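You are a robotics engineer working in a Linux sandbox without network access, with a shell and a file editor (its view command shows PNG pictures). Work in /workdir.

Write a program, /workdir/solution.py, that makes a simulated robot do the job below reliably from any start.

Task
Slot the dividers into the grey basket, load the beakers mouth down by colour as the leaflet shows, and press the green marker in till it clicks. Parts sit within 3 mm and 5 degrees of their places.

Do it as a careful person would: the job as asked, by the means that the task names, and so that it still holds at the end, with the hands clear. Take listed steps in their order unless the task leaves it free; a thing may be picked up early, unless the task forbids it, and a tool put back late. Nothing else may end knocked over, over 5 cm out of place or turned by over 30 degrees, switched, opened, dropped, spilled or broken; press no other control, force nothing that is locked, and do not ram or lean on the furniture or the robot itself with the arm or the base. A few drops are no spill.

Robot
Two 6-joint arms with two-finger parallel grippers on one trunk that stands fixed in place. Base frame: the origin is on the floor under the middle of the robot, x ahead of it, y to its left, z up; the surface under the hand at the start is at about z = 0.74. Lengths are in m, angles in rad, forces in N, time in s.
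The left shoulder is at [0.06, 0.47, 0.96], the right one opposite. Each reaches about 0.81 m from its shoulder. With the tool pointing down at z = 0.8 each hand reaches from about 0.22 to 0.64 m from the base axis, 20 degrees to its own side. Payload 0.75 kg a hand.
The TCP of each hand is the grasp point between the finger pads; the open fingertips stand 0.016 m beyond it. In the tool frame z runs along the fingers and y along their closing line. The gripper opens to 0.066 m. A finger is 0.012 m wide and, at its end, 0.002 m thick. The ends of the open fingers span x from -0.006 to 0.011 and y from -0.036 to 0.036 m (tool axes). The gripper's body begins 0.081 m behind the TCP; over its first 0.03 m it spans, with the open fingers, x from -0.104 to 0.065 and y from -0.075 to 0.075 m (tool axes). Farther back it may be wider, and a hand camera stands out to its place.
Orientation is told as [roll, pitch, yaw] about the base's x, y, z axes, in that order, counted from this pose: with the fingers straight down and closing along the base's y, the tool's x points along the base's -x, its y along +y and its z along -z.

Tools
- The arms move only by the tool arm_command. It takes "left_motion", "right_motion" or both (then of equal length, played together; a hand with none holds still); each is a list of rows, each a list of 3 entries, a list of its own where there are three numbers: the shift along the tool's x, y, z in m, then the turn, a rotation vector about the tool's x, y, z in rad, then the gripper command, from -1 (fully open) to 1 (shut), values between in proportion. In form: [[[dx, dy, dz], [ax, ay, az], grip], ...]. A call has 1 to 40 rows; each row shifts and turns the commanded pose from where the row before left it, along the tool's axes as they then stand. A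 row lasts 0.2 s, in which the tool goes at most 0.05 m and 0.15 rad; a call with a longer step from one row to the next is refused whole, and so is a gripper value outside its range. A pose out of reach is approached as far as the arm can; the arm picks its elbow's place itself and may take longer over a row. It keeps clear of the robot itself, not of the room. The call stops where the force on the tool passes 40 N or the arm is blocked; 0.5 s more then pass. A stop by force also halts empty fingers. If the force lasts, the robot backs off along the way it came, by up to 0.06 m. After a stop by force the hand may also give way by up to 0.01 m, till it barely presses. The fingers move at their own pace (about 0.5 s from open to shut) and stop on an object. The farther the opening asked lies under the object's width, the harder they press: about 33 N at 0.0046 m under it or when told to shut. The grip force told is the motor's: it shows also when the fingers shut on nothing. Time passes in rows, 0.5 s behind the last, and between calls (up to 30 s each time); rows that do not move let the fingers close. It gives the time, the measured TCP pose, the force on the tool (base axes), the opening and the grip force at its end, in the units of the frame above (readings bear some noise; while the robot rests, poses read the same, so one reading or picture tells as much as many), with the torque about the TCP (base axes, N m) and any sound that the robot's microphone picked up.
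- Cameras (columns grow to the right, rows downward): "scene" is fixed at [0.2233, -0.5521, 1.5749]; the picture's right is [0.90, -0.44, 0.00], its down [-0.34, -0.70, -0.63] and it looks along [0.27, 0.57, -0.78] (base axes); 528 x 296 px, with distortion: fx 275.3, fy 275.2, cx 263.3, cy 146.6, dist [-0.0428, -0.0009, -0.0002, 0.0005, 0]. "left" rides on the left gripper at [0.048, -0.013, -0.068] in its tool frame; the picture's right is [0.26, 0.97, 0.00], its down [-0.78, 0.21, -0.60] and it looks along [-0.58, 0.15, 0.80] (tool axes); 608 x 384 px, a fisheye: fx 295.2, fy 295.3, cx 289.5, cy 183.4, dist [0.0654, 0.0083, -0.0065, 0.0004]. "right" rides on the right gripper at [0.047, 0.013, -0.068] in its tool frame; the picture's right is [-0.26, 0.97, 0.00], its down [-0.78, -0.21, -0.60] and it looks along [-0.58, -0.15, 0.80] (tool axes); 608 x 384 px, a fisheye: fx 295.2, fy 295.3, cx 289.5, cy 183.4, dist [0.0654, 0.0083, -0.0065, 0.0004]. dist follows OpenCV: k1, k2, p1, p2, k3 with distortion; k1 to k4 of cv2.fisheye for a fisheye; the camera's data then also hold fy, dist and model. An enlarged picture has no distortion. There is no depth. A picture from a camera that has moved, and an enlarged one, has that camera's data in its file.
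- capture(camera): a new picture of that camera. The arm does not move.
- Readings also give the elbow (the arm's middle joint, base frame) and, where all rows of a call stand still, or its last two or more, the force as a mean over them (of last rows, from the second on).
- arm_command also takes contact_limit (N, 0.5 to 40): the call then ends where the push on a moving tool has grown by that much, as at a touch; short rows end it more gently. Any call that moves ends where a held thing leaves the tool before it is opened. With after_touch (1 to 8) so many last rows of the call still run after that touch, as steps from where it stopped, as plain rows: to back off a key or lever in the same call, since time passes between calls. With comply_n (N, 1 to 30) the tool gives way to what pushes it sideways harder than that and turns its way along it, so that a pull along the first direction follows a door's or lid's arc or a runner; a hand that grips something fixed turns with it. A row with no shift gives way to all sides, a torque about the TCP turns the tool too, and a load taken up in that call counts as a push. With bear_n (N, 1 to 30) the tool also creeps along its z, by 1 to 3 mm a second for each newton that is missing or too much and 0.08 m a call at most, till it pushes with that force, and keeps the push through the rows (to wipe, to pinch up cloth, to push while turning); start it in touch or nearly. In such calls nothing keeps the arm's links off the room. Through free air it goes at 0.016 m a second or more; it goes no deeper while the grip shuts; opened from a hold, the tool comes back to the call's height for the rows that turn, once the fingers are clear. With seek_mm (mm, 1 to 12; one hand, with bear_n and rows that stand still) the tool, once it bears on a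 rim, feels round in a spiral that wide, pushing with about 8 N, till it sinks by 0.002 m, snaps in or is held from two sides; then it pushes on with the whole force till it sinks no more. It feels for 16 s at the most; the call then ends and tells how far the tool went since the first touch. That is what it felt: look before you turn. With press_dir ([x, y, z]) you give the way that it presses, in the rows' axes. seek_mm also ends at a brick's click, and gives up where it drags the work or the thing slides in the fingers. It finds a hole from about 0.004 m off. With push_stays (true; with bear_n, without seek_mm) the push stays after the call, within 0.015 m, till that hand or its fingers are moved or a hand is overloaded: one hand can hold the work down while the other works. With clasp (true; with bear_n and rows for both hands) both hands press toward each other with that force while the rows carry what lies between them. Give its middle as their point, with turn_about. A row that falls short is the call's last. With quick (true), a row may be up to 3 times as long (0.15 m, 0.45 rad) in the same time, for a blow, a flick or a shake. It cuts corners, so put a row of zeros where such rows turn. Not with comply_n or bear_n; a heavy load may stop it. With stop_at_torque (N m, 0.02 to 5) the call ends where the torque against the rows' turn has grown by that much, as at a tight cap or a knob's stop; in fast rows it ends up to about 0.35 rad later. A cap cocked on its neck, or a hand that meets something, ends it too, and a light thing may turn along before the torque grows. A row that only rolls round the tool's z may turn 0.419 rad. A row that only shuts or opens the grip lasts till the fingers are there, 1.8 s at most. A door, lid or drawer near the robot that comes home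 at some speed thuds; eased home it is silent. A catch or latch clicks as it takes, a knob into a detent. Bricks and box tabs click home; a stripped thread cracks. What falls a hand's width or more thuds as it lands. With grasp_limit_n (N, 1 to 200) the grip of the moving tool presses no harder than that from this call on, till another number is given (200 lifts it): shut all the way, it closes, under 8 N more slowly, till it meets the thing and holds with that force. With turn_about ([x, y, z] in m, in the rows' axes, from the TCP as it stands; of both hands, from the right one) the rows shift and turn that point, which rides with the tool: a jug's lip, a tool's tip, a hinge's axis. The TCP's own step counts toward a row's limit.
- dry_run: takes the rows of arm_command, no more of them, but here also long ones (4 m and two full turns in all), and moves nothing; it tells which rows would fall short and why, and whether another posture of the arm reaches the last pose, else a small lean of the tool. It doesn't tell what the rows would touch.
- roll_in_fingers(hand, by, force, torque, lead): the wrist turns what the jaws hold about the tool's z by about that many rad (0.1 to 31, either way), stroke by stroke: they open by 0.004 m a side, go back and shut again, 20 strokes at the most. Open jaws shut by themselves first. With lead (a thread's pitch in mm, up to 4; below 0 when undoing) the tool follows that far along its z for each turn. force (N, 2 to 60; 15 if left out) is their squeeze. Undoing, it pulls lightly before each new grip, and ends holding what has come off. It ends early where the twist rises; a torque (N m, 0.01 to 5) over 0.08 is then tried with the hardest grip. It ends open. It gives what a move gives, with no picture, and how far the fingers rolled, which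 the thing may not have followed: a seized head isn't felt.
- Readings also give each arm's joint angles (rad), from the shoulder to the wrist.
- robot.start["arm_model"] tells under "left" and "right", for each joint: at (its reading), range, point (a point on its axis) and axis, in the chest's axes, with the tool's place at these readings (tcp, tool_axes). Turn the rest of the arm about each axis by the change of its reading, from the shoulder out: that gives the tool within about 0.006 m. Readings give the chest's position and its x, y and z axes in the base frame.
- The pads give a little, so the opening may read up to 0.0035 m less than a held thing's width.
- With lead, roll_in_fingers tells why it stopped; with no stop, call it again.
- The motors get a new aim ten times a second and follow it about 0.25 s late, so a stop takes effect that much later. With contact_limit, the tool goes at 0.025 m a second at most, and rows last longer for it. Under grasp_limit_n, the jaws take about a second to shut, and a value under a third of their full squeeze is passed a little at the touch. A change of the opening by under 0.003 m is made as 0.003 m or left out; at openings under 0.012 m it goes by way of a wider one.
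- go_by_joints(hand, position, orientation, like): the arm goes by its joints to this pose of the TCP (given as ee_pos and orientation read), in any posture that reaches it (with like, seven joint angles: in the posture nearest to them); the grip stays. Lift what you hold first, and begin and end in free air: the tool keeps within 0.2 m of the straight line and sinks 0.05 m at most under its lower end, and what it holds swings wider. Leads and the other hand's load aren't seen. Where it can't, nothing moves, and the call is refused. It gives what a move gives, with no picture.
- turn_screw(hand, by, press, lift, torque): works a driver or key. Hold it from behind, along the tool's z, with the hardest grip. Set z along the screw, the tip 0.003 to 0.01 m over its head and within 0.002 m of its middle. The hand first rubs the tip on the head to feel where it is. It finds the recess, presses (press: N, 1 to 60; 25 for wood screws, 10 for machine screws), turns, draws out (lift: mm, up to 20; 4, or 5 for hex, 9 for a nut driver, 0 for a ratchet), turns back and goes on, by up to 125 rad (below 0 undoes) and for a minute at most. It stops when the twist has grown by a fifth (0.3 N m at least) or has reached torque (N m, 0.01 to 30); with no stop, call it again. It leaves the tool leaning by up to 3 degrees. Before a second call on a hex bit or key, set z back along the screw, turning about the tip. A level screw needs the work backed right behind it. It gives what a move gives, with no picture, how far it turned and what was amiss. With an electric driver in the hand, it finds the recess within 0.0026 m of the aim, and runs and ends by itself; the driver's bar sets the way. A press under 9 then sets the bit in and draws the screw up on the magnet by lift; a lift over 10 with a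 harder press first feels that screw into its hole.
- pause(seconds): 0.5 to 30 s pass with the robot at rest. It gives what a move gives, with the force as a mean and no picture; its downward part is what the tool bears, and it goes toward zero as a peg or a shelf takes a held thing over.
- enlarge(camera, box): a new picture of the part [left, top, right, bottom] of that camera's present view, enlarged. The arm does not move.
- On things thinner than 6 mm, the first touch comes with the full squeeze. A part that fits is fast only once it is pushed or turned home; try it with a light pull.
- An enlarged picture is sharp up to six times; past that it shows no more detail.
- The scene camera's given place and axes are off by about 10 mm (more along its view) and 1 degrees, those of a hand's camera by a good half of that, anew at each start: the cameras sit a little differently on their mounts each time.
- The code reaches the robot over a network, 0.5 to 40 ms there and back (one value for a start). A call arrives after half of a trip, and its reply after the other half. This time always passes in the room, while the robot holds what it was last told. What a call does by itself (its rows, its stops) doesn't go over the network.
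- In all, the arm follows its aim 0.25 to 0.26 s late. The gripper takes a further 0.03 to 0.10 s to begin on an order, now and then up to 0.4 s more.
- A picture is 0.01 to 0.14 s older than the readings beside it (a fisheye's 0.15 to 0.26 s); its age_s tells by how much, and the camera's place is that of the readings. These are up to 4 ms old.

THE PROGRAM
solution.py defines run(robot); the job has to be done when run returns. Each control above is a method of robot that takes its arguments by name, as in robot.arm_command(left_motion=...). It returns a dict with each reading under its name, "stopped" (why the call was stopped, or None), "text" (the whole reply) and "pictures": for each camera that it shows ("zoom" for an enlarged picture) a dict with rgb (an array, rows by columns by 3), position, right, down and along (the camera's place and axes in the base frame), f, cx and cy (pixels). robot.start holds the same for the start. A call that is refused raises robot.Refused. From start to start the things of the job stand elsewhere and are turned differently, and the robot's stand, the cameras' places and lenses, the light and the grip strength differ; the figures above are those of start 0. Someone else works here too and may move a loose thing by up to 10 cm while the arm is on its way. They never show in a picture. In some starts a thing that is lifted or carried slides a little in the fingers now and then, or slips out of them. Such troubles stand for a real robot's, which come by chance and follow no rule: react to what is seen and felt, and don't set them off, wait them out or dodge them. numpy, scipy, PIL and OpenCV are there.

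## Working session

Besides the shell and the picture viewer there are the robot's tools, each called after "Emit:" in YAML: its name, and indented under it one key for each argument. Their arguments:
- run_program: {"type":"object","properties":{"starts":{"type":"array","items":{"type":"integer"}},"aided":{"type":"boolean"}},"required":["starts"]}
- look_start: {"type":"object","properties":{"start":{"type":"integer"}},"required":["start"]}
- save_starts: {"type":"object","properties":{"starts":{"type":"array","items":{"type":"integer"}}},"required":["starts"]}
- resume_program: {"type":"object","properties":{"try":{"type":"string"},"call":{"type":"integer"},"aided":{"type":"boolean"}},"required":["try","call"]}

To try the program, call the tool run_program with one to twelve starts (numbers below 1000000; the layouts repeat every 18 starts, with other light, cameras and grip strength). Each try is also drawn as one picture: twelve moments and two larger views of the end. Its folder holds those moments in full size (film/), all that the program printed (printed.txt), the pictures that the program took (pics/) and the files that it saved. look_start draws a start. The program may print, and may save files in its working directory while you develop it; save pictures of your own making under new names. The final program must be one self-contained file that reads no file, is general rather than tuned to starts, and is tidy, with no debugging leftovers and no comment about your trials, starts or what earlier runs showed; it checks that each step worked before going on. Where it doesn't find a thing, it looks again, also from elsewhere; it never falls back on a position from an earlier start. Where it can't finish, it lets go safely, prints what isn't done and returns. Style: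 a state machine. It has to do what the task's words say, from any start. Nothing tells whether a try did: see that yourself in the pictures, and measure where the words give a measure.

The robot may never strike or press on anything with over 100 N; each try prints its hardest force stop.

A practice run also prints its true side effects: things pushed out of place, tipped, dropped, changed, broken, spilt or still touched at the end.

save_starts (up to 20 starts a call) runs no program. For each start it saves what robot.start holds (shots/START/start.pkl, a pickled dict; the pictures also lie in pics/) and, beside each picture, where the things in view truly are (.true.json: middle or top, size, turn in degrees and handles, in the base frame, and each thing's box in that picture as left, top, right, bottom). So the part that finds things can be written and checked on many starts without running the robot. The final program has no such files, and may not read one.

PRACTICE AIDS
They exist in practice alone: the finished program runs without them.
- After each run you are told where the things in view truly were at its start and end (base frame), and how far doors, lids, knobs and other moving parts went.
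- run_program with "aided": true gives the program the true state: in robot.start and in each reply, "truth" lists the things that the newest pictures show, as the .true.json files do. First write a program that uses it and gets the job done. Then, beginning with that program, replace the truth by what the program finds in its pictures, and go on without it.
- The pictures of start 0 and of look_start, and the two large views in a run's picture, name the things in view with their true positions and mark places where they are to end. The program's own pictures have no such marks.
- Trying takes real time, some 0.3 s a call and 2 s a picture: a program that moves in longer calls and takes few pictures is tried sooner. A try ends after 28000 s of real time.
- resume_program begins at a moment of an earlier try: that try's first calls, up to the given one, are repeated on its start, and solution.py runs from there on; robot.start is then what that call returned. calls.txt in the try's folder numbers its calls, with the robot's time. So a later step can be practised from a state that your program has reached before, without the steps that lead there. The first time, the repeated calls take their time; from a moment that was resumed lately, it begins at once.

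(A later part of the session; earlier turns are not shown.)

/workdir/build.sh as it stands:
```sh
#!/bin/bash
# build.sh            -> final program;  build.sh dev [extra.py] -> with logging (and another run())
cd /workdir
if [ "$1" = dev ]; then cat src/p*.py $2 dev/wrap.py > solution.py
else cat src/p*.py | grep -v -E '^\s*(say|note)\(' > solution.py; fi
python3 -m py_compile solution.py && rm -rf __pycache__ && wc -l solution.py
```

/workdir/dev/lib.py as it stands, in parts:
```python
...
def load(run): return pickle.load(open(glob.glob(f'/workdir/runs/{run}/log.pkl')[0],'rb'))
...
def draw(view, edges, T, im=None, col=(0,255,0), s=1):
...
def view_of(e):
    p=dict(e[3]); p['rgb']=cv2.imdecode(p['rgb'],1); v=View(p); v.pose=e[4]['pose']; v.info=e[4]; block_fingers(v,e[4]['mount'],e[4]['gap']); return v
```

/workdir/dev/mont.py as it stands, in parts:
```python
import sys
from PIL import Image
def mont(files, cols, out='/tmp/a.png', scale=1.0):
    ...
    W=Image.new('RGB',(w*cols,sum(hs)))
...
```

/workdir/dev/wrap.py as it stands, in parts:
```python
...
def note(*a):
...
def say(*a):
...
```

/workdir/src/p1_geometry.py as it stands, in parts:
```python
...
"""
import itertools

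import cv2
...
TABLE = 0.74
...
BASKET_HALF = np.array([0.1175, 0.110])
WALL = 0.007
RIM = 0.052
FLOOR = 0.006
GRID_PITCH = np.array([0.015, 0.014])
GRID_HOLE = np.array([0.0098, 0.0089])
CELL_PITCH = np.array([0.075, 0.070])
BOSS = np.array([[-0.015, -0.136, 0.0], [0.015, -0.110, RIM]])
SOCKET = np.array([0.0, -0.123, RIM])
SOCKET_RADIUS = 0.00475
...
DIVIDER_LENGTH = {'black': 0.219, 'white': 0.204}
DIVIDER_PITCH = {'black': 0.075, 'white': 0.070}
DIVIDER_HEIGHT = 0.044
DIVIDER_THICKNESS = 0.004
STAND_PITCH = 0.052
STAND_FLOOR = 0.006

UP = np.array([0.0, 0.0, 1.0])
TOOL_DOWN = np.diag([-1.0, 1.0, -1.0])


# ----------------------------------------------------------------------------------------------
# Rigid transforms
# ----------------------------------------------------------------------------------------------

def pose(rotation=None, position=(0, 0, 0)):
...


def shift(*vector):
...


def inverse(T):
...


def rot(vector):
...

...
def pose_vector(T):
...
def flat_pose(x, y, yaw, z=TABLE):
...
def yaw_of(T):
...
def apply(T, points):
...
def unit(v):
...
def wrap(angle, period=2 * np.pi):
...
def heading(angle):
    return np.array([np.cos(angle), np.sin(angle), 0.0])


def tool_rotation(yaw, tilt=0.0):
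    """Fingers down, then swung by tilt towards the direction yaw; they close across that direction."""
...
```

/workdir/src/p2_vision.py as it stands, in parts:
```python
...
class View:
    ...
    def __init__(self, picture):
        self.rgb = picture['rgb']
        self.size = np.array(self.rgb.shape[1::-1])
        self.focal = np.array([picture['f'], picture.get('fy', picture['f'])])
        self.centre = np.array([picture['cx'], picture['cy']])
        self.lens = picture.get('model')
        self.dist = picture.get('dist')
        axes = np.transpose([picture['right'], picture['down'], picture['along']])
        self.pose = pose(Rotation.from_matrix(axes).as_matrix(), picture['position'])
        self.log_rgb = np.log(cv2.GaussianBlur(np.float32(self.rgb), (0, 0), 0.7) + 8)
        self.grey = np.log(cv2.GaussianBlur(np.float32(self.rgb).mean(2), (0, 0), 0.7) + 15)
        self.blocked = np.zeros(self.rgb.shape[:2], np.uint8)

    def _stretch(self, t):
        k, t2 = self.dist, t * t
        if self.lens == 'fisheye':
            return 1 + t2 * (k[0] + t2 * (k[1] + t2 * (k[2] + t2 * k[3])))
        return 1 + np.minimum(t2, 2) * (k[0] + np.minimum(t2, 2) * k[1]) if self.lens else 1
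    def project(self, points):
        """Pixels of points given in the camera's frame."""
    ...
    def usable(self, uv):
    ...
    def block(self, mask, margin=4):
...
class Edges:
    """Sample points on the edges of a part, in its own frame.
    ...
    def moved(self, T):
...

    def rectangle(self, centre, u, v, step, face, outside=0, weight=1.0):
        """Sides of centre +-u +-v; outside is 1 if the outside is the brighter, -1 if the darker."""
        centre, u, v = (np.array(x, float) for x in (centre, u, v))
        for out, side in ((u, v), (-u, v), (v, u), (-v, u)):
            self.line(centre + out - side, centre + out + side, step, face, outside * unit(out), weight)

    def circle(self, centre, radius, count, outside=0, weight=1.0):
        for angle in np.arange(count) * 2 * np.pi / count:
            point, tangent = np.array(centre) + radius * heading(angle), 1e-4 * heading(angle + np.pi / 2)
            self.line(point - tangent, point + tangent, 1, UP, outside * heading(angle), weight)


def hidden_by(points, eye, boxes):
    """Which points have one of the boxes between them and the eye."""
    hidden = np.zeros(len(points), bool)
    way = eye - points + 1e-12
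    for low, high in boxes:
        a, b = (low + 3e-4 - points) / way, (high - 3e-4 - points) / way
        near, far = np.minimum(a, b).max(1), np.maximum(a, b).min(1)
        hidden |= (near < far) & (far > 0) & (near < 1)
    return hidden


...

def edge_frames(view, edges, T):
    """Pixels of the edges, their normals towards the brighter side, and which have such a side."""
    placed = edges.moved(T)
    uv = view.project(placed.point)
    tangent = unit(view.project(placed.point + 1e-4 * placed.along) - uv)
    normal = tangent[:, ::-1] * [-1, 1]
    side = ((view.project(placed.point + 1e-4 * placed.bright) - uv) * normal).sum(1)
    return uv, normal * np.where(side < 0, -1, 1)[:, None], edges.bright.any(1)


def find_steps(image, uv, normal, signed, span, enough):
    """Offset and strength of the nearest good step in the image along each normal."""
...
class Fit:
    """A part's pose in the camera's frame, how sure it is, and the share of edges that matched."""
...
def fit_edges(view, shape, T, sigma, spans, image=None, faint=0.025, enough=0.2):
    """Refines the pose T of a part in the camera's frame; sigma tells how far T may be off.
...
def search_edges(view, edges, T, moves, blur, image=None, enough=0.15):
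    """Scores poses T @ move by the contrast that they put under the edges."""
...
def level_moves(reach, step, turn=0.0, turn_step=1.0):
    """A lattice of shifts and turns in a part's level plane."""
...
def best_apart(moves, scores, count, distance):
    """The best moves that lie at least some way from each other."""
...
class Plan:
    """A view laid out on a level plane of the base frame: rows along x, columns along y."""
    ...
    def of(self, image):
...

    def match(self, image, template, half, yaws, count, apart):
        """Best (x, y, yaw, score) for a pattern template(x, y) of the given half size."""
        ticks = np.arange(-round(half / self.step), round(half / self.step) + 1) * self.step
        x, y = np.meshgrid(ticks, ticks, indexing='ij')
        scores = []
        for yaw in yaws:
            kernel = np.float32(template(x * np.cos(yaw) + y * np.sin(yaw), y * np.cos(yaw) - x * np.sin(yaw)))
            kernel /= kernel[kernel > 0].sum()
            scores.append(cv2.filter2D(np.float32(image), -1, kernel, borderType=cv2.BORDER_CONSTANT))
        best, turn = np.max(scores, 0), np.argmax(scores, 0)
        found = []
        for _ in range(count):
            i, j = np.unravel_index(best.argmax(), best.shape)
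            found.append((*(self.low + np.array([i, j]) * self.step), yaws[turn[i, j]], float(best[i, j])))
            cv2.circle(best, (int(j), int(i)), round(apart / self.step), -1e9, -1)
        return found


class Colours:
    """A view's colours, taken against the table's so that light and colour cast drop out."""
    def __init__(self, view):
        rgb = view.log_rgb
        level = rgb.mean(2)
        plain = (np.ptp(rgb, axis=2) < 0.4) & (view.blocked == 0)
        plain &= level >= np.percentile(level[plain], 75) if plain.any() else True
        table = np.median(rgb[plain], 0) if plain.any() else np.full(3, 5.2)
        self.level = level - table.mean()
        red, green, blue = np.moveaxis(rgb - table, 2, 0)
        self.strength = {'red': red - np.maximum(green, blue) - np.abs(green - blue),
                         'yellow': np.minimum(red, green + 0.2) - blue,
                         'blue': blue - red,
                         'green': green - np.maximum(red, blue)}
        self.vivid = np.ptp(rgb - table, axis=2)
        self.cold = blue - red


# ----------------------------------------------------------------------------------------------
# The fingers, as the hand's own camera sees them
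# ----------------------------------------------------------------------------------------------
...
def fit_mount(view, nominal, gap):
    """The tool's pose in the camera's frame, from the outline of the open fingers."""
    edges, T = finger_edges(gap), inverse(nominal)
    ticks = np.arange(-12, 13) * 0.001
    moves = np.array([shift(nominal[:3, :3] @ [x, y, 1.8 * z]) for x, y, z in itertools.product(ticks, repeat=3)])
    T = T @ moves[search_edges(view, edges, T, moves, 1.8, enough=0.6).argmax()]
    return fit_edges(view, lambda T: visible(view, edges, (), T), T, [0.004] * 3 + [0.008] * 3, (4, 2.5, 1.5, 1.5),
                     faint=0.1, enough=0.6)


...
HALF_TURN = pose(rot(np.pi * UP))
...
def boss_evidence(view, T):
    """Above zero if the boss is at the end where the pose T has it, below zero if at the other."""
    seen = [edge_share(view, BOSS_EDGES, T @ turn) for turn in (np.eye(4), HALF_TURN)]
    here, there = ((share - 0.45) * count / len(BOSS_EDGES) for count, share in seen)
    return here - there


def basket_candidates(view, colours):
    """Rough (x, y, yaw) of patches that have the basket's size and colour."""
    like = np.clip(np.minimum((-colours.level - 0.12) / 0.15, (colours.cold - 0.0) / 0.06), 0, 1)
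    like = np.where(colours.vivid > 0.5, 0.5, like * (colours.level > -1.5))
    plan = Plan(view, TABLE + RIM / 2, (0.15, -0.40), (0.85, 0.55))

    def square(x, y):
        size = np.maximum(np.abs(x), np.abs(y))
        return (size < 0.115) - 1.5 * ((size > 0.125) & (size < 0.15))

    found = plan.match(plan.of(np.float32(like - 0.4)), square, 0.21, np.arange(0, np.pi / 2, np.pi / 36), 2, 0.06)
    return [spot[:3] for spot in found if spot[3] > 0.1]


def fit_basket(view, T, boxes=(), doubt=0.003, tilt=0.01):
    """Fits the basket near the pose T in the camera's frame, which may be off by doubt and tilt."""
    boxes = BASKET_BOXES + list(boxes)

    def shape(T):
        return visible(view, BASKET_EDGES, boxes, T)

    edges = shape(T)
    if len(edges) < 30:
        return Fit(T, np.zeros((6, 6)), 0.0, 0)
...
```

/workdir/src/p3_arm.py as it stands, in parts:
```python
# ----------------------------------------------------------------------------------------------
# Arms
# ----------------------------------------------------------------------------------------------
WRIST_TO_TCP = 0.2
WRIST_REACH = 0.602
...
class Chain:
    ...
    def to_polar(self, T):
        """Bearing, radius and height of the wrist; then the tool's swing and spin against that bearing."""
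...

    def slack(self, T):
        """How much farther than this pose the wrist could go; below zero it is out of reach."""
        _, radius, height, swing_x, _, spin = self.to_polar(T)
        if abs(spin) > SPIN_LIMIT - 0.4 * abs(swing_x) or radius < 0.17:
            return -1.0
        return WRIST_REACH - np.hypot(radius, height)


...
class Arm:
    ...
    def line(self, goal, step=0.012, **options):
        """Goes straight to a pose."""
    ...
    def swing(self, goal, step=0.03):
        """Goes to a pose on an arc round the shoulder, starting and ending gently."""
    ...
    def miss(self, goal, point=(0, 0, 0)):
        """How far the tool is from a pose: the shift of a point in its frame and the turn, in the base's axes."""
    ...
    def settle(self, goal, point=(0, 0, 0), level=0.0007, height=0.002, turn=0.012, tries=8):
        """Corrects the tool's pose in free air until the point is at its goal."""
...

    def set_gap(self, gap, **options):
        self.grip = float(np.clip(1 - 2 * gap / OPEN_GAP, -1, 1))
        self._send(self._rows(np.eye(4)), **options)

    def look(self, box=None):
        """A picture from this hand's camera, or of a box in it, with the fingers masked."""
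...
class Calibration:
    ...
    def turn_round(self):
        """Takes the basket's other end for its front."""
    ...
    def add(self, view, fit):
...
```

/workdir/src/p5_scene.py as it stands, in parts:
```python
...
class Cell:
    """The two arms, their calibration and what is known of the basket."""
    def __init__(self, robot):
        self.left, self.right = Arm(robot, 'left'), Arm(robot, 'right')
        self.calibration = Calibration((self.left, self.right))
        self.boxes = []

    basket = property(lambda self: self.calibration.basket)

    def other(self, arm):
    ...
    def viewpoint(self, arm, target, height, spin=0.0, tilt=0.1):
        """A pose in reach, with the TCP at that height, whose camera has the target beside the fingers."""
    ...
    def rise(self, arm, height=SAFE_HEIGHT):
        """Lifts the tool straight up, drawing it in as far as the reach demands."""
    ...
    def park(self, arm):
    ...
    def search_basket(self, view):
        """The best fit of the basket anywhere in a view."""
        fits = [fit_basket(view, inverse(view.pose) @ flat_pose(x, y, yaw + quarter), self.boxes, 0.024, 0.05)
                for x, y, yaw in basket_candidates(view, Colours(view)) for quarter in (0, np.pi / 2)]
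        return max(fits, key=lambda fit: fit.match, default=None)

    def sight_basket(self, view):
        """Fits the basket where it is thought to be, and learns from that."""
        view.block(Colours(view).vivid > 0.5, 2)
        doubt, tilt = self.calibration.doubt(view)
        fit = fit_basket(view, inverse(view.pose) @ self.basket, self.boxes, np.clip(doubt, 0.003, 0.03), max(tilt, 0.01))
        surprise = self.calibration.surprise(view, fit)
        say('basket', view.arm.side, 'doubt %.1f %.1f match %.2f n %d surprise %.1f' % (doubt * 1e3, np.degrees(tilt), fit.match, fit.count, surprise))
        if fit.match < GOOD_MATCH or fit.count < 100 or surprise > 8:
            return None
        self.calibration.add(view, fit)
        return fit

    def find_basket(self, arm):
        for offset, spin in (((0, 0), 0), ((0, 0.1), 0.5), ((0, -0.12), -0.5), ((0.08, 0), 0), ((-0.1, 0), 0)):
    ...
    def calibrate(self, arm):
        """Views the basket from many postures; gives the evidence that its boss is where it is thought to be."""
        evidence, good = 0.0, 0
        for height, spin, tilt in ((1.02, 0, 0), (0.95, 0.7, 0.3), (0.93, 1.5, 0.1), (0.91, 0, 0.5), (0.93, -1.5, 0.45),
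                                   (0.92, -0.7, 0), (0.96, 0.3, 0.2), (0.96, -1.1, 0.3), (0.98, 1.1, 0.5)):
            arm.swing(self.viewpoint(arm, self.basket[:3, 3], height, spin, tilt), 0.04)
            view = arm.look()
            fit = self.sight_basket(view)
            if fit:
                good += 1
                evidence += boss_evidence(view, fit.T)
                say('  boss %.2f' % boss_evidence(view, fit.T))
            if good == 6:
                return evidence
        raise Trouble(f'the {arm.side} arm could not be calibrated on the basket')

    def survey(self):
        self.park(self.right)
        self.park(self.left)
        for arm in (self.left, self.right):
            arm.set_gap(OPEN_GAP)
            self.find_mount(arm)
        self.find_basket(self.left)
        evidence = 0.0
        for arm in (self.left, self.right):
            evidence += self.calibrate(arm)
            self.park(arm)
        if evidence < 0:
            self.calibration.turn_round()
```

View /tmp/a.png

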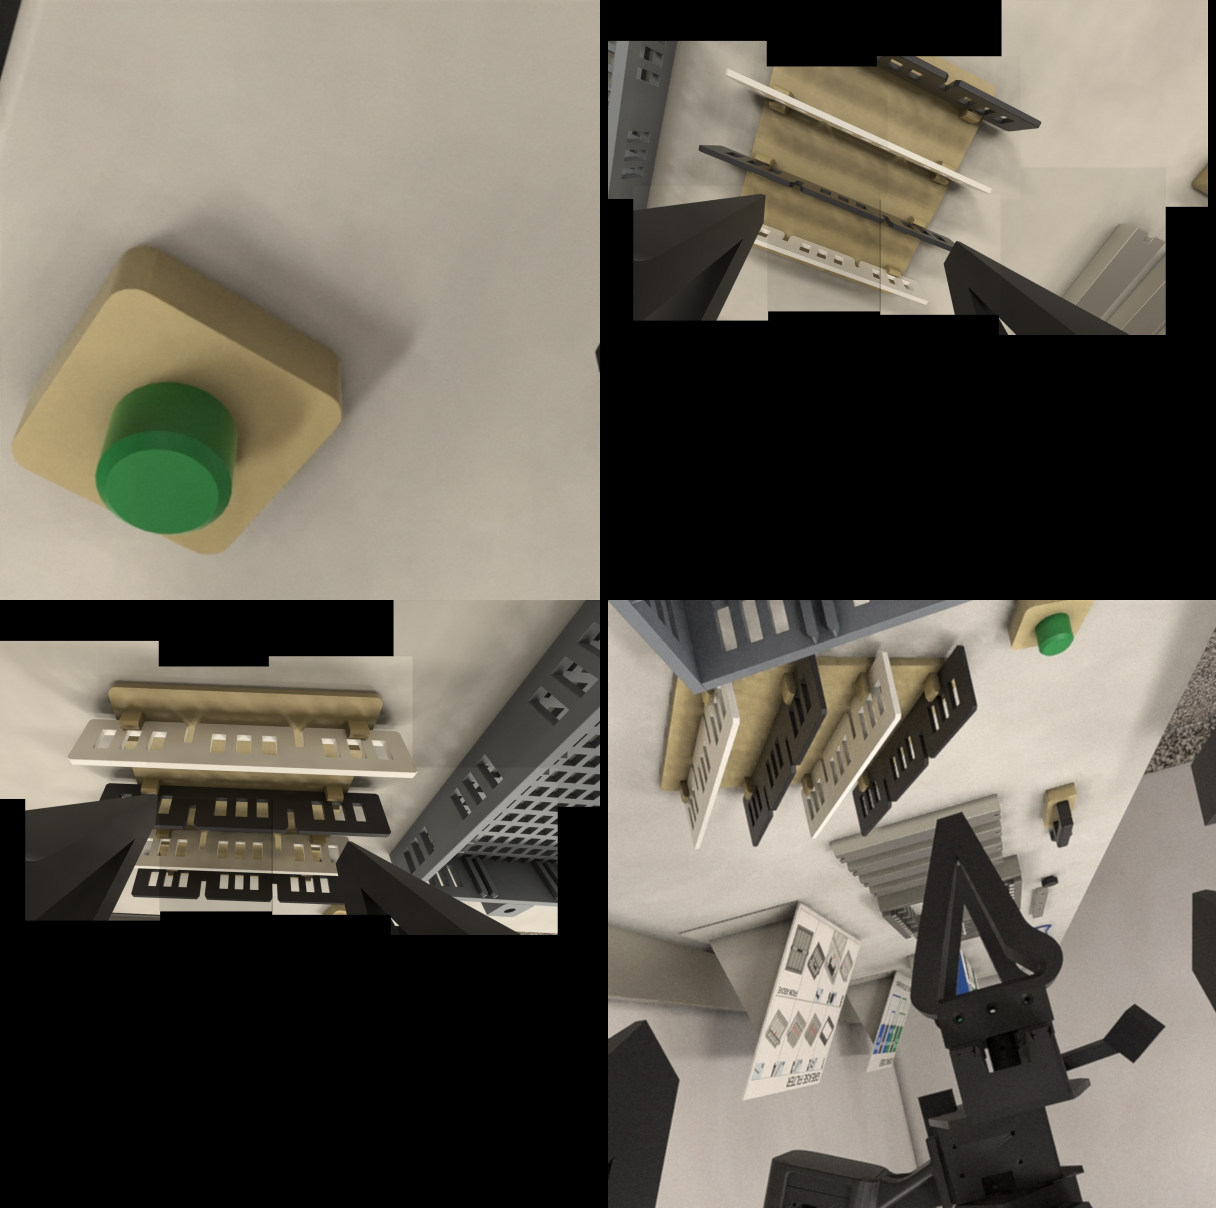

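```bash
cd /workdir && python3 - <<'E'
s=open('src/p2_vision.py').read()
# move the basket part into the parts file
a=s.index('# ----------------------------------------------------------------------------------------------\n# The basket'); s=s[:a]
a=s.index('def hidden_by('); b=s.index('def edge_frames')
s=s[:a]+s[b:]
s=s.replace("return fit_edges(view, lambda T: visible(view, edges, (), T), T, [0.004] * 3 + [0.008] * 3, (4, 2.5, 1.5, 1.5),\n                     faint=0.1, enough=0.6)",
"return fit_edges(view, lambda T: edges, T, [0.004] * 3 + [0.008] * 3, (4, 2.5, 1.5, 1.5), faint=0.1, enough=0.6)")
s=s.replace("        self.blocked = np.zeros(self.rgb.shape[:2], np.uint8)\n","        self.blocked = np.zeros(self.rgb.shape[:2], np.uint8)\n\n    @functools.cached_property\n    def colours(self):\n        return Colours(self)\n")
s=s.replace('''    def rectangle(self''','''    def add(self, points, along, bright=(0, 0, 0), weight=1.0):
        rows = np.zeros((len(points), 13))
        rows[:, 0:3], rows[:, 3:6], rows[:, 9:12], rows[:, 12] = points, along, bright, weight
        self.rows = np.vstack([self.rows, rows])

    def rectangle(self''')
a=s.index('    def circle(self'); b=s.index('def edge_frames')
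s=s[:a]+'''    def arc(self, radius, z, angles, outside=0):
        out = heading(angles)
        self.add(radius * out + z * UP, heading(angles + np.pi / 2), outside * out)


'''+s[b:]
open('src/p2_vision.py','w').write(s)
s=open('src/p1_geometry.py').read()
s=s.replace("import itertools\n","import functools\nimport itertools\n")
s=s.replace("    return np.array([np.cos(angle), np.sin(angle), 0.0])","    return np.stack([np.cos(angle), np.sin(angle), np.zeros_like(angle, float)], -1)")
s=s.replace("STAND_FLOOR = 0.006\n","""STAND_FLOOR = 0.006

# Beaker and marker frames: origin in the middle of the mouth or of the cap's underside, z up.
BEAKER_HEIGHT = 0.088
BEAKER_RADII = (0.0285, 0.022)
CAP_HEIGHT = 0.015
CAP_RADIUS = 0.011
PIN_LENGTH = 0.010
BLOCK_HEIGHT = 0.014
""")
s=s.replace("TOOL_DOWN = np.diag([-1.0, 1.0, -1.0])\n","TOOL_DOWN = np.diag([-1.0, 1.0, -1.0])\nHALF_TURN = np.diag([-1.0, -1.0, 1.0, 1.0])\n")
open('src/p1_geometry.py','w').write(s)
E
mv src/p3_arm.py src/p4_arm.py
cat > src/p3_parts.py <<'E'
# ----------------------------------------------------------------------------------------------
# The parts
# ----------------------------------------------------------------------------------------------

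def boxes_hide(boxes, points, eye):
    """Which points have one of the boxes between them and the eye."""
    hidden = np.zeros(len(points), bool)
    way = eye - points + 1e-12
    for low, high in boxes:
        a, b = (low + 3e-4 - points) / way, (high - 3e-4 - points) / way
        near, far = np.minimum(a, b).max(1), np.maximum(a, b).min(1)
        hidden |= (near < far) & (far > 0) & (near < 1)
    return hidden


def box_distance(box, points):
    return np.max(np.maximum(box[0] - points, points - box[1]), -1)


class Part:
    """A thing on the table: its pose T in the base frame, its looks and the room that it takes."""

    faint, enough = 0.025, 0.2

    def __init__(self, name, T):
        self.name, self.T = name, T

    place = property(lambda self: self.T[:3, 3])

    def image(self, view):
        return view.grey

    def hides(self, points, eye):
        return boxes_hide(self.boxes, points, eye)

    def clearance(self, points):
        """How far points of the base frame stay from the part."""
        local = apply(inverse(self.T), points)
        return np.min([box_distance(box, local) for box in self.boxes], 0)

    def visible(self, view, T, others, edges=None):
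        """The edges that a view shows if the part's pose in the camera's frame is T."""
        eye = inverse(T)[:3, 3]
        edges = self.edges(eye) if edges is None else edges
        edges = edges[((unit(eye - edges.point) * edges.face).sum(1) > 0.08) | ~edges.face.any(1)]
        edges = edges[view.usable(view.project(apply(T, edges.point)))]
        for other in others:
            if other is not self:
                into = inverse(other.T) @ view.pose
                edges = edges[~other.hides(apply(into @ T, edges.point), into[:3, 3])]
        return edges

    def scale(self, view, T):
        """Pixels a metre at the part."""
        return view.focal[0] / np.linalg.norm(apply(T, self.middle))

    def refine(self, view, T, others, sigma, doubt=0.002):
        """Fits the part near the pose T in the camera's frame."""
        least = max(1.2, view.focal[0] / 500)
        spans = np.geomspace(np.clip(doubt * self.scale(view, T), 2 * least, 25), least, 5)
        return fit_edges(view, lambda T: self.visible(view, T, others), T, sigma, spans, self.image(view),
                         self.faint, self.enough)

    def search(self, view, T, others, moves, step, count=1):
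        """The best of the poses T @ move, which lie about a step apart."""
        edges = self.visible(view, T, others)
        if len(edges) < 8:
            return [T]
        blur = np.clip(0.6 * step * self.scale(view, T), 1, 8)
        scores = search_edges(view, edges[::1 + len(edges) // 400], T, moves, blur, self.image(view), self.enough)
        return [T @ move for move in best_apart(moves, scores, count, 4 * step)]

    def share(self, view, T, others, edges=None):
        """How many edges a view could show of the part at the pose T, and the share that it does show."""
        edges = self.visible(view, T, others, edges)
        if not len(edges):
            return 0, 0.0
        uv, normal, signed = edge_frames(view, edges, T)
        near = max(1, view.focal[0] / 400)
        offset, strength = find_steps(self.image(view), uv, normal, signed, 2 * near, self.enough)
        return len(edges), np.mean((np.abs(offset) < near) & (strength > 1.5 * self.faint))


class Basket(Part):
    """The body's edges leave out the boss, so that they fit from both ends."""

    middle = RIM / 2 * UP

    def __init__(self, T):
        super().__init__('basket', T)
        self.body, self.boss, self.boxes = Edges(), Edges(), [BOSS]
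        for i, j in itertools.product(range(-6, 7), repeat=2):
            self.body.rectangle([*(GRID_PITCH * [i, j]), FLOOR], [GRID_HOLE[0] / 2, 0, 0], [0, GRID_HOLE[1] / 2, 0],
                                1, UP, 1, 0.4)
        for axis, sign in itertools.product((0, 1), (-1, 1)):
            self._add_wall(axis, sign * np.eye(3)[axis], np.eye(3)[1 - axis])
        self.boss.arc(SOCKET_RADIUS, 0, np.arange(16) * np.pi / 8, 1)
        self.boss = self.boss.moved(shift(SOCKET))
        (x, y0, _), (_, y1, _) = BOSS
        for a, b in (((x, y0 + 0.003), (x, y1 - 0.003)), ((-x, y0 + 0.003), (-x, y1 - 0.003)),
                     ((x + 0.003, y0), (-x - 0.003, y0))):
            self.boss.line([*a, RIM], [*b, RIM], 0.003)

    def _add_wall(self, axis, out, along):
        outer, half, pitch = BASKET_HALF[axis], BASKET_HALF[1 - axis], CELL_PITCH[1 - axis]
        inner, top = outer - WALL, RIM * UP
        for a, b in ((-half, -0.016), (0.016, half)) if axis else ((-half, half),):
            self.body.line(out * outer + along * a + top, out * outer + along * b + top, 0.005)
        self.body.line(out * inner - along * (half - WALL) + top, out * inner + along * (half - WALL) + top, 0.005)
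        for cell, k in itertools.product((-1, 1) if axis else (-1, 0, 1), (-1, 0, 1)):
            for depth, face in ((inner, -out), (outer, out)):
                self.body.rectangle(out * depth + along * (cell * pitch + k * 0.014) + 0.0273 * UP,
                                    along * 0.004, 0.0133 * UP, 0.009, face, weight=0.6)
        for groove, k in itertools.product((-0.5, 0.5), (-0.0077, -0.0027, 0.0027, 0.0077)):
            foot = out * (inner - 0.005) + along * (groove * pitch + k)
            self.body.line(foot + 0.01 * UP, foot + 0.045 * UP, 0.009, -out, weight=0.6)
        corners = np.array([out * inner - along * half, out * outer + along * half + top])
        self.boxes.append(np.array([corners.min(0), corners.max(0)]))

    def edges(self, eye):
        return self.body[~self.hides(self.body.point, eye)]

    def fit(self, view, T, others, doubt=0.003, tilt=0.01):
        """Fits the basket near the pose T in the camera's frame, which may be off by doubt and tilt."""
        def shape(T):
            edges = self.visible(view, T, others)
            return edges[view.colours.vivid[tuple(np.int32(view.project(apply(T, edges.point)) + 0.5).T[::-1])] < 0.5]

        def outline(T):
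            edges = shape(T)
            return edges[edges.weight >= 1]

        edges = outline(T) if doubt > 0.012 else shape(T)
        if len(edges) < 30:
            return Fit(T, np.zeros((6, 6)), 0.0, 0)
        scale, step = self.scale(view, T), max(0.0015, doubt / 8)
        moves = level_moves(doubt, step, min(4 * doubt, 0.1), step / 0.11)
        scores = search_edges(view, edges[::1 + len(edges) // 400], T, moves, max(1.0, 0.6 * step * scale))
        sigma = [doubt + 0.002] * 3 + [tilt, tilt, tilt + 2 * doubt]
        fits = []
        for move in best_apart(moves, scores, 1 if doubt < 0.005 else 3, 0.006):
            start = T @ move
            if tilt > 0.02:
                start = fit_edges(view, outline, start, sigma, np.array([7, 5, 3, 2]) * 0.001 * scale, enough=0.4).T
            fits.append(fit_edges(view, shape, start, sigma, (max(2.5, 0.0025 * scale), 2.5, 1.5, 1.2)))
        best = max(fits, key=lambda fit: fit.match)
        if doubt > 0.007 and best.match > 0.4:
            for step in ((1, 0), (-1, 0), (0, 1), (0, -1)):
                fits.append(fit_edges(view, shape, best.T @ shift(*(GRID_PITCH * step), 0), sigma, (2.5, 1.5, 1.2)))
        return max(fits, key=lambda fit: fit.match)

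    def boss_evidence(self, view, T, others):
        """Above zero if the boss is at the end where the pose T has it, below zero if at the other."""
        seen = [self.share(view, T @ turn, others, self.boss) for turn in (np.eye(4), HALF_TURN)]
        here, there = ((share - 0.45) * count / len(self.boss) for count, share in seen)
        return here - there

    @staticmethod
    def candidates(view):
        """Rough (x, y, yaw) of patches that have the basket's size and colour."""
        colours = view.colours
        like = np.clip(np.minimum((-colours.level - 0.12) / 0.15, colours.cold / 0.06), 0, 1)
        like = np.where(colours.vivid > 0.5, 0.5, like * (colours.level > -1.5))
        plan = Plan(view, TABLE + RIM / 2, (0.15, -0.40), (0.85, 0.55))

        def square(x, y):
            size = np.maximum(np.abs(x), np.abs(y))
            return (size < 0.115) - 1.5 * ((size > 0.125) & (size < 0.15))

        found = plan.match(plan.of(np.float32(like - 0.4)), square, 0.21, np.arange(18) * np.pi / 36, 2, 0.06)
        return [spot[:3] for spot in found if spot[3] > 0.1]


class Divider(Part):
    """A plate with nine windows and two slots, which open upwards in a black one and downwards in a white one."""

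    middle = DIVIDER_HEIGHT / 2 * UP

    def __init__(self, colour, T):
        super().__init__(colour + ' divider', T)
        self.colour, self.half = colour, DIVIDER_LENGTH[colour] / 2
        pitch, height, thick = DIVIDER_PITCH[colour], DIVIDER_HEIGHT, DIVIDER_THICKNESS / 2
        self.boxes = [np.array([[-self.half, -thick, 0], [self.half, thick, height]])]
        self.windows = np.array([cell * pitch + k * 0.016 for cell in (-1, 0, 1) for k in (-1, 0, 1)])
        self.sides = Edges()
        for x in self.windows:
            self.sides.rectangle([x, 0, 0.022], [0.0045, 0, 0], 0.01 * UP, 0.005, (0, 0, 0), -1, 0.6)
        self.window_count = len(self.sides)
        slotted, plain, out = (height, 0, UP) if colour == 'black' else (0, height, -UP)
        self.sides.line([0.003 - self.half, 0, plain], [self.half - 0.003, 0, plain], 0.005, bright=-out)
        self.sides.line([0.006 - pitch / 2, 0, slotted], [pitch / 2 - 0.006, 0, slotted], 0.005, bright=out)
        for sign in (-1, 1):
            way = np.array([sign, 0, 0])
            self.sides.line(way * (pitch / 2 + 0.006) + slotted * UP, way * (self.half - 0.003) + slotted * UP, 0.005,
                            bright=out)
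            self.sides.line(way * self.half + 0.003 * UP, way * self.half + (height - 0.003) * UP, 0.003, bright=way)
            for wall in (-1, 1):
                foot = way * (pitch / 2 + wall * 0.0027) + slotted * UP
                self.sides.line(foot - 0.006 * out, foot - 0.021 * out, 0.004, bright=-wall * way, weight=0.6)

    def image(self, view):
        return view.grey if self.colour == 'black' else np.ascontiguousarray(view.log_rgb[..., 2])

    def edges(self, eye):
        """Outlines, which lie on the far face where a rim looks at the eye, and the creases before those."""
        sides = self.sides
        near = np.array([0, np.sign(eye[1]) * DIVIDER_THICKNESS / 2, 0])
        sight = eye - sides.point
        facing = (sight * sides.bright).sum(1)
        depth = DIVIDER_THICKNESS * np.abs(sight) / (abs(eye[1]) + 1e-6)
        outer = (np.abs(sides.point[:, 0]) > self.half - 1e-4) | (np.abs(sides.point[:, 2] - 0.022) > 0.0219)
        through = outer | ((depth[:, 0] < 0.0045) & (depth[:, 2] < 0.008))
        wide = np.abs(facing) / np.linalg.norm(sight, axis=1) ** 2 > 2
        outline, crease = Edges(), Edges()
        outline.add(sides.point + np.where(facing > 0, -1, 1)[:, None] * near, sides.along,
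                    sides.bright * (through & (self.colour == 'black'))[:, None], sides.weight)
        crease.add(sides.point + near, sides.along, weight=sides.weight / 2)
        return outline[through | (facing <= 0)] + crease[(facing > 0) & wide]


class Round(Part):
    """A cone on its wide end, told from its background by its colour."""

    faint, enough = 0.06, 0.5

    def __init__(self, name, colour, T, radii, height):
        super().__init__(name, T)
        self.colour, self.radii, self.height, self.middle = colour, radii, height, height / 2 * UP

    def radius(self, z):
        return self.radii[0] + (self.radii[1] - self.radii[0]) * z / self.height

    def image(self, view):
        return np.clip(view.colours.strength[self.colour], -0.1, 3)

    def edges(self, eye):
        bearing, spread = np.arctan2(eye[1], eye[0]), np.hypot(eye[0], eye[1]) + 1e-9
        half = np.arccos(np.clip(self.radius(eye[2]) / spread, -1, 1))
        angles = wrap((np.arange(48) + 0.5) * np.pi / 24)
        edges = Edges()
        for z, outside in ((0, eye[2] < 0), (self.height, eye[2] > self.height)):
            edges.arc(self.radius(z), z, bearing + angles[(np.abs(angles) > half) == outside], -1)
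        if 0 < half < np.pi:
            for out in heading(bearing + np.array([half, -half])):
                edges.line(out * self.radii[0], out * self.radii[1] + self.height * UP, self.height / 14, bright=-out)
        return edges

    def hides(self, points, eye):
        way = eye - points
        nearest = -(points[:, :2] * way[:, :2]).sum(1) / ((way[:, :2] ** 2).sum(1) + 1e-12)
        ends = (np.array([[0], [self.height]]) - points[:, 2]) / (way[:, 2] + 1e-12)
        first, last = np.maximum(ends.min(0), 0), np.minimum(ends.max(0), 1)
        closest = points + way * np.clip(nearest, first, last)[:, None]
        return (first < last) & (np.hypot(*closest.T[:2]) < self.radius(closest[:, 2]) + 0.002)

    def clearance(self, points):
        x, y, z = np.moveaxis(apply(inverse(self.T), points), -1, 0)
        return np.maximum(np.hypot(x, y) - self.radius(np.clip(z, 0, self.height)), np.maximum(z - self.height, -z))

    def candidates(self, view, floor, count):
        """Rough poses at which the part could stand on a floor, going by colour alone."""
        own = np.float32(view.colours.mask(self.colour))
        covered = np.maximum(own, 0.8 * np.float32(view.colours.vivid > 0.6))
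        score = 1.0
        for z, image in ((self.height, own), (self.height / 2, covered), (0, covered)):
            plan = Plan(view, floor + z, step=self.radii[1] / 7)
            size = 2 * round(0.9 * self.radius(z) / plan.step) + 1
            disc = np.float32(cv2.getStructuringElement(cv2.MORPH_ELLIPSE, (size, size)))
            unseen = np.float32(~plan.seen) * (0.5 if z == self.height else 0.7)
            score = score * cv2.filter2D(plan.of(image) + unseen, -1, disc / disc.sum())
        return [flat_pose(x, y, 0, floor) for x, y in plan.peaks(score, count, 1.2 * self.radii[1], 0.45)]


class Beaker(Round):
    def __init__(self, colour, T):
        super().__init__(colour + ' beaker', colour, T, BEAKER_RADII, BEAKER_HEIGHT)


class Marker(Round):
    def __init__(self, T):
        super().__init__('green marker', 'green', T, (CAP_RADIUS, CAP_RADIUS), CAP_HEIGHT - 0.002)


E
python3 - <<'E'
s=open('/workdir/src/p2_vision.py').read()
s=s.replace('''        self.cold = blue - red
''','''        self.cold = blue - red

    def mask(self, colour):
        return self.strength[colour] > {'red': 0.35, 'yellow': 0.85, 'blue': 0.6, 'green': 0.25}[colour]
''')
s=s.replace('''        found = []
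        for _ in range(count):
            i, j = np.unravel_index(best.argmax(), best.shape)
            found.append((*(self.low + np.array([i, j]) * self.step), yaws[turn[i, j]], float(best[i, j])))
            cv2.circle(best, (int(j), int(i)), round(apart / self.step), -1e9, -1)
        return found
''','''        cells = [tuple(np.int32((spot - self.low) / self.step + 0.5)) for spot in self.peaks(best, count, apart, least)]
        return [(*(self.low + np.array(cell) * self.step), yaws[turn[cell]]) for cell in cells]

    def peaks(self, score, count, apart, least):
        """The (x, y) of the highest scores that lie some way apart."""
        score, found = np.float32(score).copy(), []
        while len(found) < count and score.max() > least:
            i, j = np.unravel_index(score.argmax(), score.shape)
            found.append(self.low + np.array([i, j]) * self.step)
            cv2.circle(score, (int(j), int(i)), round(apart / self.step), -1e9, -1)
        return found
''')
s=s.replace("def match(self, image, template, half, yaws, count, apart):\n        \"\"\"Best (x, y, yaw, score)","def match(self, image, template, half, yaws, count, apart, least):\n        \"\"\"Best (x, y, yaw)")
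open('/workdir/src/p2_vision.py','w').write(s)
s=open('/workdir/src/p3_parts.py').read()
s=s.replace('''        found = plan.match(plan.of(np.float32(like - 0.4)), square, 0.21, np.arange(18) * np.pi / 36, 2, 0.06)
        return [spot[:3] for spot in found if spot[3] > 0.1]
''','''        return plan.match(plan.of(np.float32(like - 0.4)), square, 0.21, np.arange(18) * np.pi / 36, 2, 0.06, 0.1)
''')
open('/workdir/src/p3_parts.py','w').write(s)
E
cd dev; cat > t_b.py <<'E'
from lib import *
log=load('007_start3'); st=log[-1][1]
print([t for e in log if e[0]=='view' and e[5] for t in e[5] if 'stand' in t['name'] or 'leaflet' in t['name']][:2])
V=[e for e in log if e[0]=='view']; ims=[]
for k in (1,8,9,12,15,16):
    v=view_of(V[k]); B=[Beaker(t['name'].split()[0],flat_pose(*t['centre'][:2],0)) for t in st['truth'] if t['name'].endswith('beaker')]
    im=None
    for b in B:
        T=inverse(v.pose)@b.T; f=b.refine(v,T,B,[0.003]*3+[0.02]*3,0.004)
        if f.count>20:
            print(k,b.colour,'%.2f %d'%(f.match,f.count),pose_vector(inverse(T)@f.T)*([1e3]*3+[57.3]*3)); im=draw(v,b.visible(v,f.T,B),f.T,im)
    if im is not None: ims.append(im)
mont(ims[-4:],2)
E
python3 t_b.py
```

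```text
[{'name': 'divider stand', 'centre': [0.528, 0.323, 0.75], 'size': [0.17, 0.2, 0.02], 'yaw': -72.0, 'tilt': 0, 'foot_top_z': [0.74, 0.76]}, {'name': 'divider stand', 'centre': [0.528, 0.323, 0.75], 'size': [0.17, 0.2, 0.02], 'yaw': -72.0, 'tilt': 0, 'foot_top_z': [0.74, 0.76]}]
15 yellow 0.57 43 [-0.11 -3.32 -0.49  0.89 -0.85  0.  ]
15 red 0.71 25 [-2.77 -3.03  0.4  -0.03  0.03 -0.  ]
16 blue 0.65 24 [-1.58 -2.12 -0.37  0.02 -0.78 -0.  ]
16 red 0.87 52 [ 0.31 -6.1  -3.22 -0.54 -0.52  0.  ]
```

View /tmp/a.png

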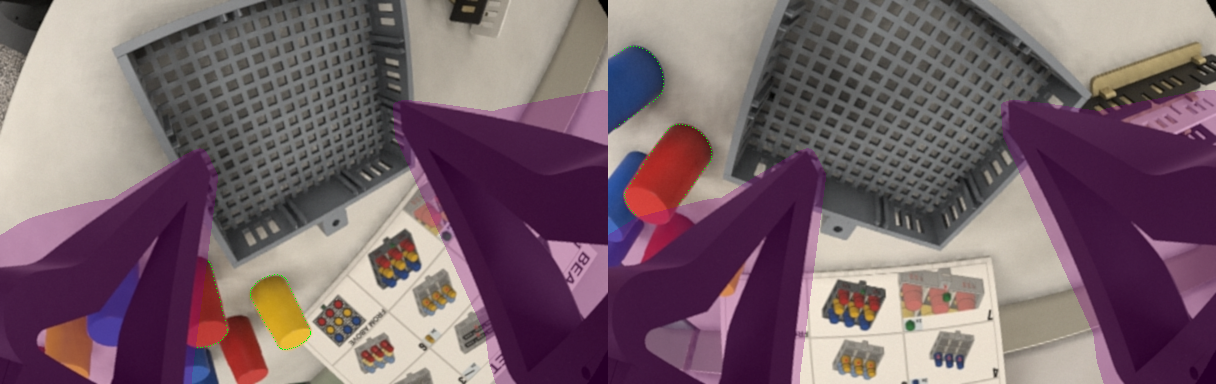

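```bash
cd /workdir && python3 - <<'E'
s=open('src/p5_scene.py').read()
s=s.replace('''        self.boxes = []

    basket = property(lambda self: self.calibration.basket)
''','''        self.basket, self.dividers, self.beakers, self.marker = Basket(np.eye(4)), [], [], None

    @property
    def parts(self):
        return [self.basket] + self.dividers + self.beakers + [self.marker] * (self.marker is not None)
''')
s=s.replace('''        fits = [fit_basket(view, inverse(view.pose) @ flat_pose(x, y, yaw + quarter), self.boxes, 0.024, 0.05)
                for x, y, yaw in basket_candidates(view, Colours(view)) for quarter in (0, np.pi / 2)]''','''        fits = [self.basket.fit(view, inverse(view.pose) @ flat_pose(x, y, yaw + quarter), self.parts, 0.024, 0.05)
                for x, y, yaw in Basket.candidates(view) for quarter in (0, np.pi / 2)]''')
s=s.replace('''        view.block(Colours(view).vivid > 0.5, 2)
        doubt, tilt''','''        doubt, tilt''')
s=s.replace("fit = fit_basket(view, inverse(view.pose) @ self.basket, self.boxes,","fit = self.basket.fit(view, inverse(view.pose) @ self.basket.T, self.parts,")
s=s.replace("            view.block(Colours(view).vivid > 0.5, 2)\n","")
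s=s.replace("        self.calibration.add(view, fit)\n        return fit","        self.calibration.add(view, fit)\n        self.basket.T = self.calibration.basket\n        return fit")
s=s.replace("                self.calibration.add(view, fit)\n                return\n","                self.calibration.add(view, fit)\n                self.basket.T = self.calibration.basket\n                return\n")
s=s.replace("self.basket[:3, 3]","self.basket.place").replace("evidence += boss_evidence(view, fit.T)\n                say('  boss %.2f' % boss_evidence(view, fit.T))","evidence += self.basket.boss_evidence(view, fit.T, self.parts)")
s=s.replace("            self.calibration.turn_round()\n","            self.calibration.turn_round()\n            self.basket.T = self.calibration.basket\n")
open('src/p5_scene.py','w').write(s)
s=open('src/p4_arm.py').read()
s=s.replace('''    def set_gap(self''','''    def lean_in(self, T, pivot):
        """The pose T, leant towards the shoulder about a pivot just as far as the reach demands."""
        axis = unit(np.cross(pivot - self.chain.shoulder, UP))
        for angle in np.arange(0, 0.6, 0.004):
            leant = shift(pivot) @ pose(rot(angle * axis)) @ shift(-pivot) @ T
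            if self.chain.stretch(leant) <= WRIST_REACH:
                break
        return leant

    def set_gap(self''')
s=s.replace('''    def slack(self''','''    def stretch(self, T):
        return np.linalg.norm(T[:3, 3] - WRIST_TO_TCP * T[:3, 2] - self.shoulder)

    def slack(self''')
open('src/p4_arm.py','w').write(s)
E
cat > dev/x3.py <<'E'
S6 = [1e3] * 3 + [57.3] * 3
PINCH = np.array([0.0015, 0, 0.011])
def truth(name, src=None):
    return [t for t in (src or SPY.start['truth']) if name in t['name']]
def grasp(point, yaw, tilt):
    R = tool_rotation(yaw, tilt); return pose(R, point - R @ PINCH)
def above(a, G, h):
    T = shift(0, 0, h) @ G; return a.lean_in(T, T[:3, 3] - 0.05 * UP)
def refit(c, v, part, doubt=0.004, sig=0.03):
    T = inverse(v.pose) @ part.T; f = part.refine(v, T, c.parts, [doubt] * 3 + [sig] * 3, doubt)
    say('  fit', part.name, '%.2f %d' % (f.match, f.count), pose_vector(inverse(T) @ f.T) * S6); note('part', part.name, part.T.copy(), v.pose @ f.T)
    return f
def side_view(c, a, part, u):
    o = c.other(a); o.swing(c.viewpoint(o, part.place + [0, 0, 0.02] - 0.12 * heading(c.bearing(o, part.place)), 0.97, 0, 0.6)); v = o.look(); refit(c, v, part); c.park(o)
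def run(robot):
    c = Cell(robot); c.survey(); L, R = c.left, c.right
    for t in sorted(truth(' divider'), key=lambda t: t['centre'][0]):
        c.dividers.append(Divider(t['name'].split()[1], flat_pose(*t['centre'][:2], np.radians(t['yaw']), TABLE + STAND_FLOOR)))
    for t in SPY.start['truth']:
        if t['name'].endswith('beaker'): c.beakers.append(Beaker(t['name'].split()[0], flat_pose(*t['centre'][:2], 0)))
    c.marker = Marker(flat_pose(*truth('green marker')[0]['centre'][:2], 0, TABLE + BLOCK_HEIGHT))
    for p in ((0.42, -0.2), (0.55, -0.3)):
        R.swing(c.viewpoint(R, np.array([*p, 0.8]), 1.08)); R.look()
    c.park(R)
    for p in ((0.5, 0.36), (0.36, 0.25)):
        L.swing(c.viewpoint(L, np.array([*p, 0.76]), 1.0)); L.look()
    slots = {'black': [flat_pose(0, k * 0.035, 0, FLOOR) for k in (1, -1)], 'white': [flat_pose(k * 0.0375, 0, np.pi / 2, FLOOR) for k in (1, -1)]}
    for n, d in enumerate([c.dividers[i] for i in (0, 2, 1, 3)]):
        a = L; b = c.bearing(a, d.place); yaw = b + wrap(yaw_of(d.T) - b, np.pi); tilt = (0, 0.35, 0, 0.35)[n]
        G = grasp(d.place + 0.035 * UP, yaw, tilt); a.set_gap(0.03)
        a.swing(above(a, G, 0.09)); v = a.look(); f = refit(c, v, d); W = v.pose @ f.T
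        d.T = flat_pose(W[0, 3], W[1, 3], yaw_of(W), TABLE + STAND_FLOOR); yaw = yaw + wrap(yaw_of(d.T) - yaw, np.pi); G = grasp(d.place + 0.035 * UP, yaw, tilt)
        a.line(above(a, G, 0.03)); refit(c, a.look(), d); a.line(G); a.settle(G); a.set_gap(0); say('grip', a.gap, a.reply['left_grip_force'], a.miss(G) * S6)
        hold = inverse(a.tool) @ d.T; refit(c, a.look(), d)
        a.line(shift(0, 0, 0.025) @ G, 0.006); a.line(above(a, G, 0.11)); d.T = a.tool @ hold; refit(c, a.look(), d)
        slot = slots[d.colour].pop(0); flip = max((np.eye(4), HALF_TURN), key=lambda F: a.chain.slack(c.basket.T @ slot @ F @ inverse(hold)) + 0.001 * np.cos(a.chain.to_polar(c.basket.T @ slot @ F @ inverse(hold))[5]))
        goal = lambda h: shift(0, 0, h) @ c.basket.T @ slot @ flip @ inverse(hold)
        a.swing(above(a, goal(0), 0.11)); d.T = a.tool @ hold
        v = a.look(); c.sight_basket(v); refit(c, v, d)
        if n in (0, 2): side_view(c, a, d, None)
        a.line(above(a, goal(0), 0.07)); a.line(goal(0.051)); ok = a.settle(goal(0.051), hold[:3, 3], 0.0006, 0.002, 0.006); d.T = a.tool @ hold; say('pre', ok, a.miss(goal(0.051), hold[:3, 3]) * S6)
        v = a.look(); c.sight_basket(v); refit(c, v, d)
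        for h in (0.036, 0.018, -0.002):
            a.line(goal(h), 0.005, free=False); say('  in', h, a.miss(goal(h), hold[:3, 3]) * S6, a.reply['left_ft_force'])
        d.T = a.tool @ hold; refit(c, a.look(), d)
        a.set_gap(0.03); d.T = c.basket.T @ slot; a.line(above(a, goal(0), 0.04)); a.line(above(a, goal(0), 0.12)); v = a.look(); c.sight_basket(v); refit(c, v, d); c.rise(a)
    c.park(L); a = R
    for n, (colour, i, j) in enumerate((('blue', 1, 1), ('blue', 0, 1), ('yellow', 1, 0), ('red', 0, -1))):
        b = min([b for b in c.beakers if b.colour == colour and b.place[2] < TABLE + 0.003], key=lambda b: b.place[0])
        cell = apply(c.basket.T, [i * 0.075, j * 0.07, FLOOR])
        tilt = next(t for t in np.arange(0, 1, 0.02) if a.chain.slack(grasp(cell + 0.125 * UP, c.bearing(a, cell), t)) > 0.002)
        G = grasp(b.place + 0.072 * UP, c.bearing(a, b.place), tilt); a.set_gap(0.066); say('beaker tilt', tilt)
        a.swing(above(a, G, 0.12)); a.line(above(a, G, 0.06)); v = a.look(); f = refit(c, v, b); b.T = flat_pose(*(v.pose @ f.T)[:2, 3], 0)
        G = grasp(b.place + 0.072 * UP, c.bearing(a, b.place), tilt)
        a.line(above(a, G, 0.025)); a.line(G); a.settle(G); refit(c, a.look(), b)
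        a.set_gap(0, grasp_limit_n=(10, 15, 25, 15)[n]); say('grip', a.gap, a.reply['right_grip_force'], a.miss(G) * S6); hold = inverse(a.tool) @ b.T; refit(c, a.look(), b)
        a.line(above(a, G, 0.115)); b.T = a.tool @ hold; refit(c, a.look(), b)
        goal = lambda h: pose(rot((c.bearing(a, cell) - c.bearing(a, G[:3, 3])) * UP), apply(c.basket.T, [i * 0.075, j * 0.07, FLOOR + h])) @ inverse(hold)
        a.swing(above(a, goal(0), 0.11)); b.T = a.tool @ hold; v = a.look(); c.sight_basket(v); refit(c, v, b)
        a.line(above(a, goal(0), 0.055)); a.settle(above(a, goal(0), 0.055), hold[:3, 3], 0.0015); b.T = a.tool @ hold; v = a.look(); c.sight_basket(v); refit(c, v, b)
        a.line(goal(0.03), 0.008, free=False); say('  in', a.miss(goal(0.03), hold[:3, 3]) * S6); a.line(goal(0.005), 0.008); ok = a.settle(goal(0.004), hold[:3, 3])
        a.line(goal(-0.002), 0.003, free=False); say('  down', ok, a.miss(goal(0), hold[:3, 3]) * S6, a.reply['right_ft_force'])
        a.set_gap(0.06); b.T = goal(0) @ hold; refit(c, a.look(), b); a.line(above(a, goal(0), 0.035)); a.line(above(a, goal(0), 0.1)); v = a.look(); c.sight_basket(v); refit(c, v, b); c.rise(a)
    say('cells', [apply(c.basket.T, [i * 0.075, j * 0.07, 0])[:2] * 1e3 for i, j in ((1, 1), (0, 1), (1, 0), (0, -1))])
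    c.park(R); a = L; m = c.marker
    G = grasp(m.place + 0.008 * UP, c.bearing(a, m.place), 0); a.set_gap(0.05, grasp_limit_n=200)
    a.swing(above(a, G, 0.12)); a.line(above(a, G, 0.05)); v = a.look(); f = refit(c, v, m); m.T = flat_pose(*(v.pose @ f.T)[:2, 3], 0, m.T[2, 3])
    G = grasp(m.place + 0.008 * UP, c.bearing(a, m.place), 0); a.line(above(a, G, 0.015)); a.line(G); a.settle(G); a.set_gap(0); say('grip', a.gap, a.miss(G) * S6); hold = inverse(a.tool) @ m.T
    a.line(shift(0, 0, 0.02) @ G, 0.005); a.line(above(a, G, 0.12)); m.T = a.tool @ hold; refit(c, a.look(), m); a.look([220, 110, 360, 250])
    so = lambda: apply(c.basket.T, SOCKET); yaw = yaw_of(c.basket.T) + np.pi / 2; yaw = c.bearing(a, so()) + wrap(yaw - c.bearing(a, so()), np.pi)
    goal = lambda h: pose(rot((yaw - c.bearing(a, G[:3, 3])) * UP), so() + h * UP) @ inverse(hold)
    a.swing(above(a, goal(0), 0.08)); m.T = a.tool @ hold; v = a.look(); c.sight_basket(v); refit(c, v, m)
    a.line(goal(0.03)); a.line(goal(0.014)); say('pre', a.settle(goal(0.013), hold[:3, 3], 0.0005)); m.T = a.tool @ hold; v = a.look(); c.sight_basket(v); refit(c, v, m)
    for h in (0.006, 0.002, -0.003, -0.008, -0.014, -0.022, -0.03):
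        a.line(goal(h), 0.003, free=False); say('  press', h, a.miss(goal(0), hold[:3, 3]) * S6, a.reply['left_ft_force'])
    a.line(goal(0)); a.set_gap(0.04); m.T = goal(0) @ hold; a.line(above(a, goal(0), 0.03)); refit(c, a.look(), m); c.park(a)
E
./build.sh dev dev/x3.py
```

```text
1346 solution.py
```

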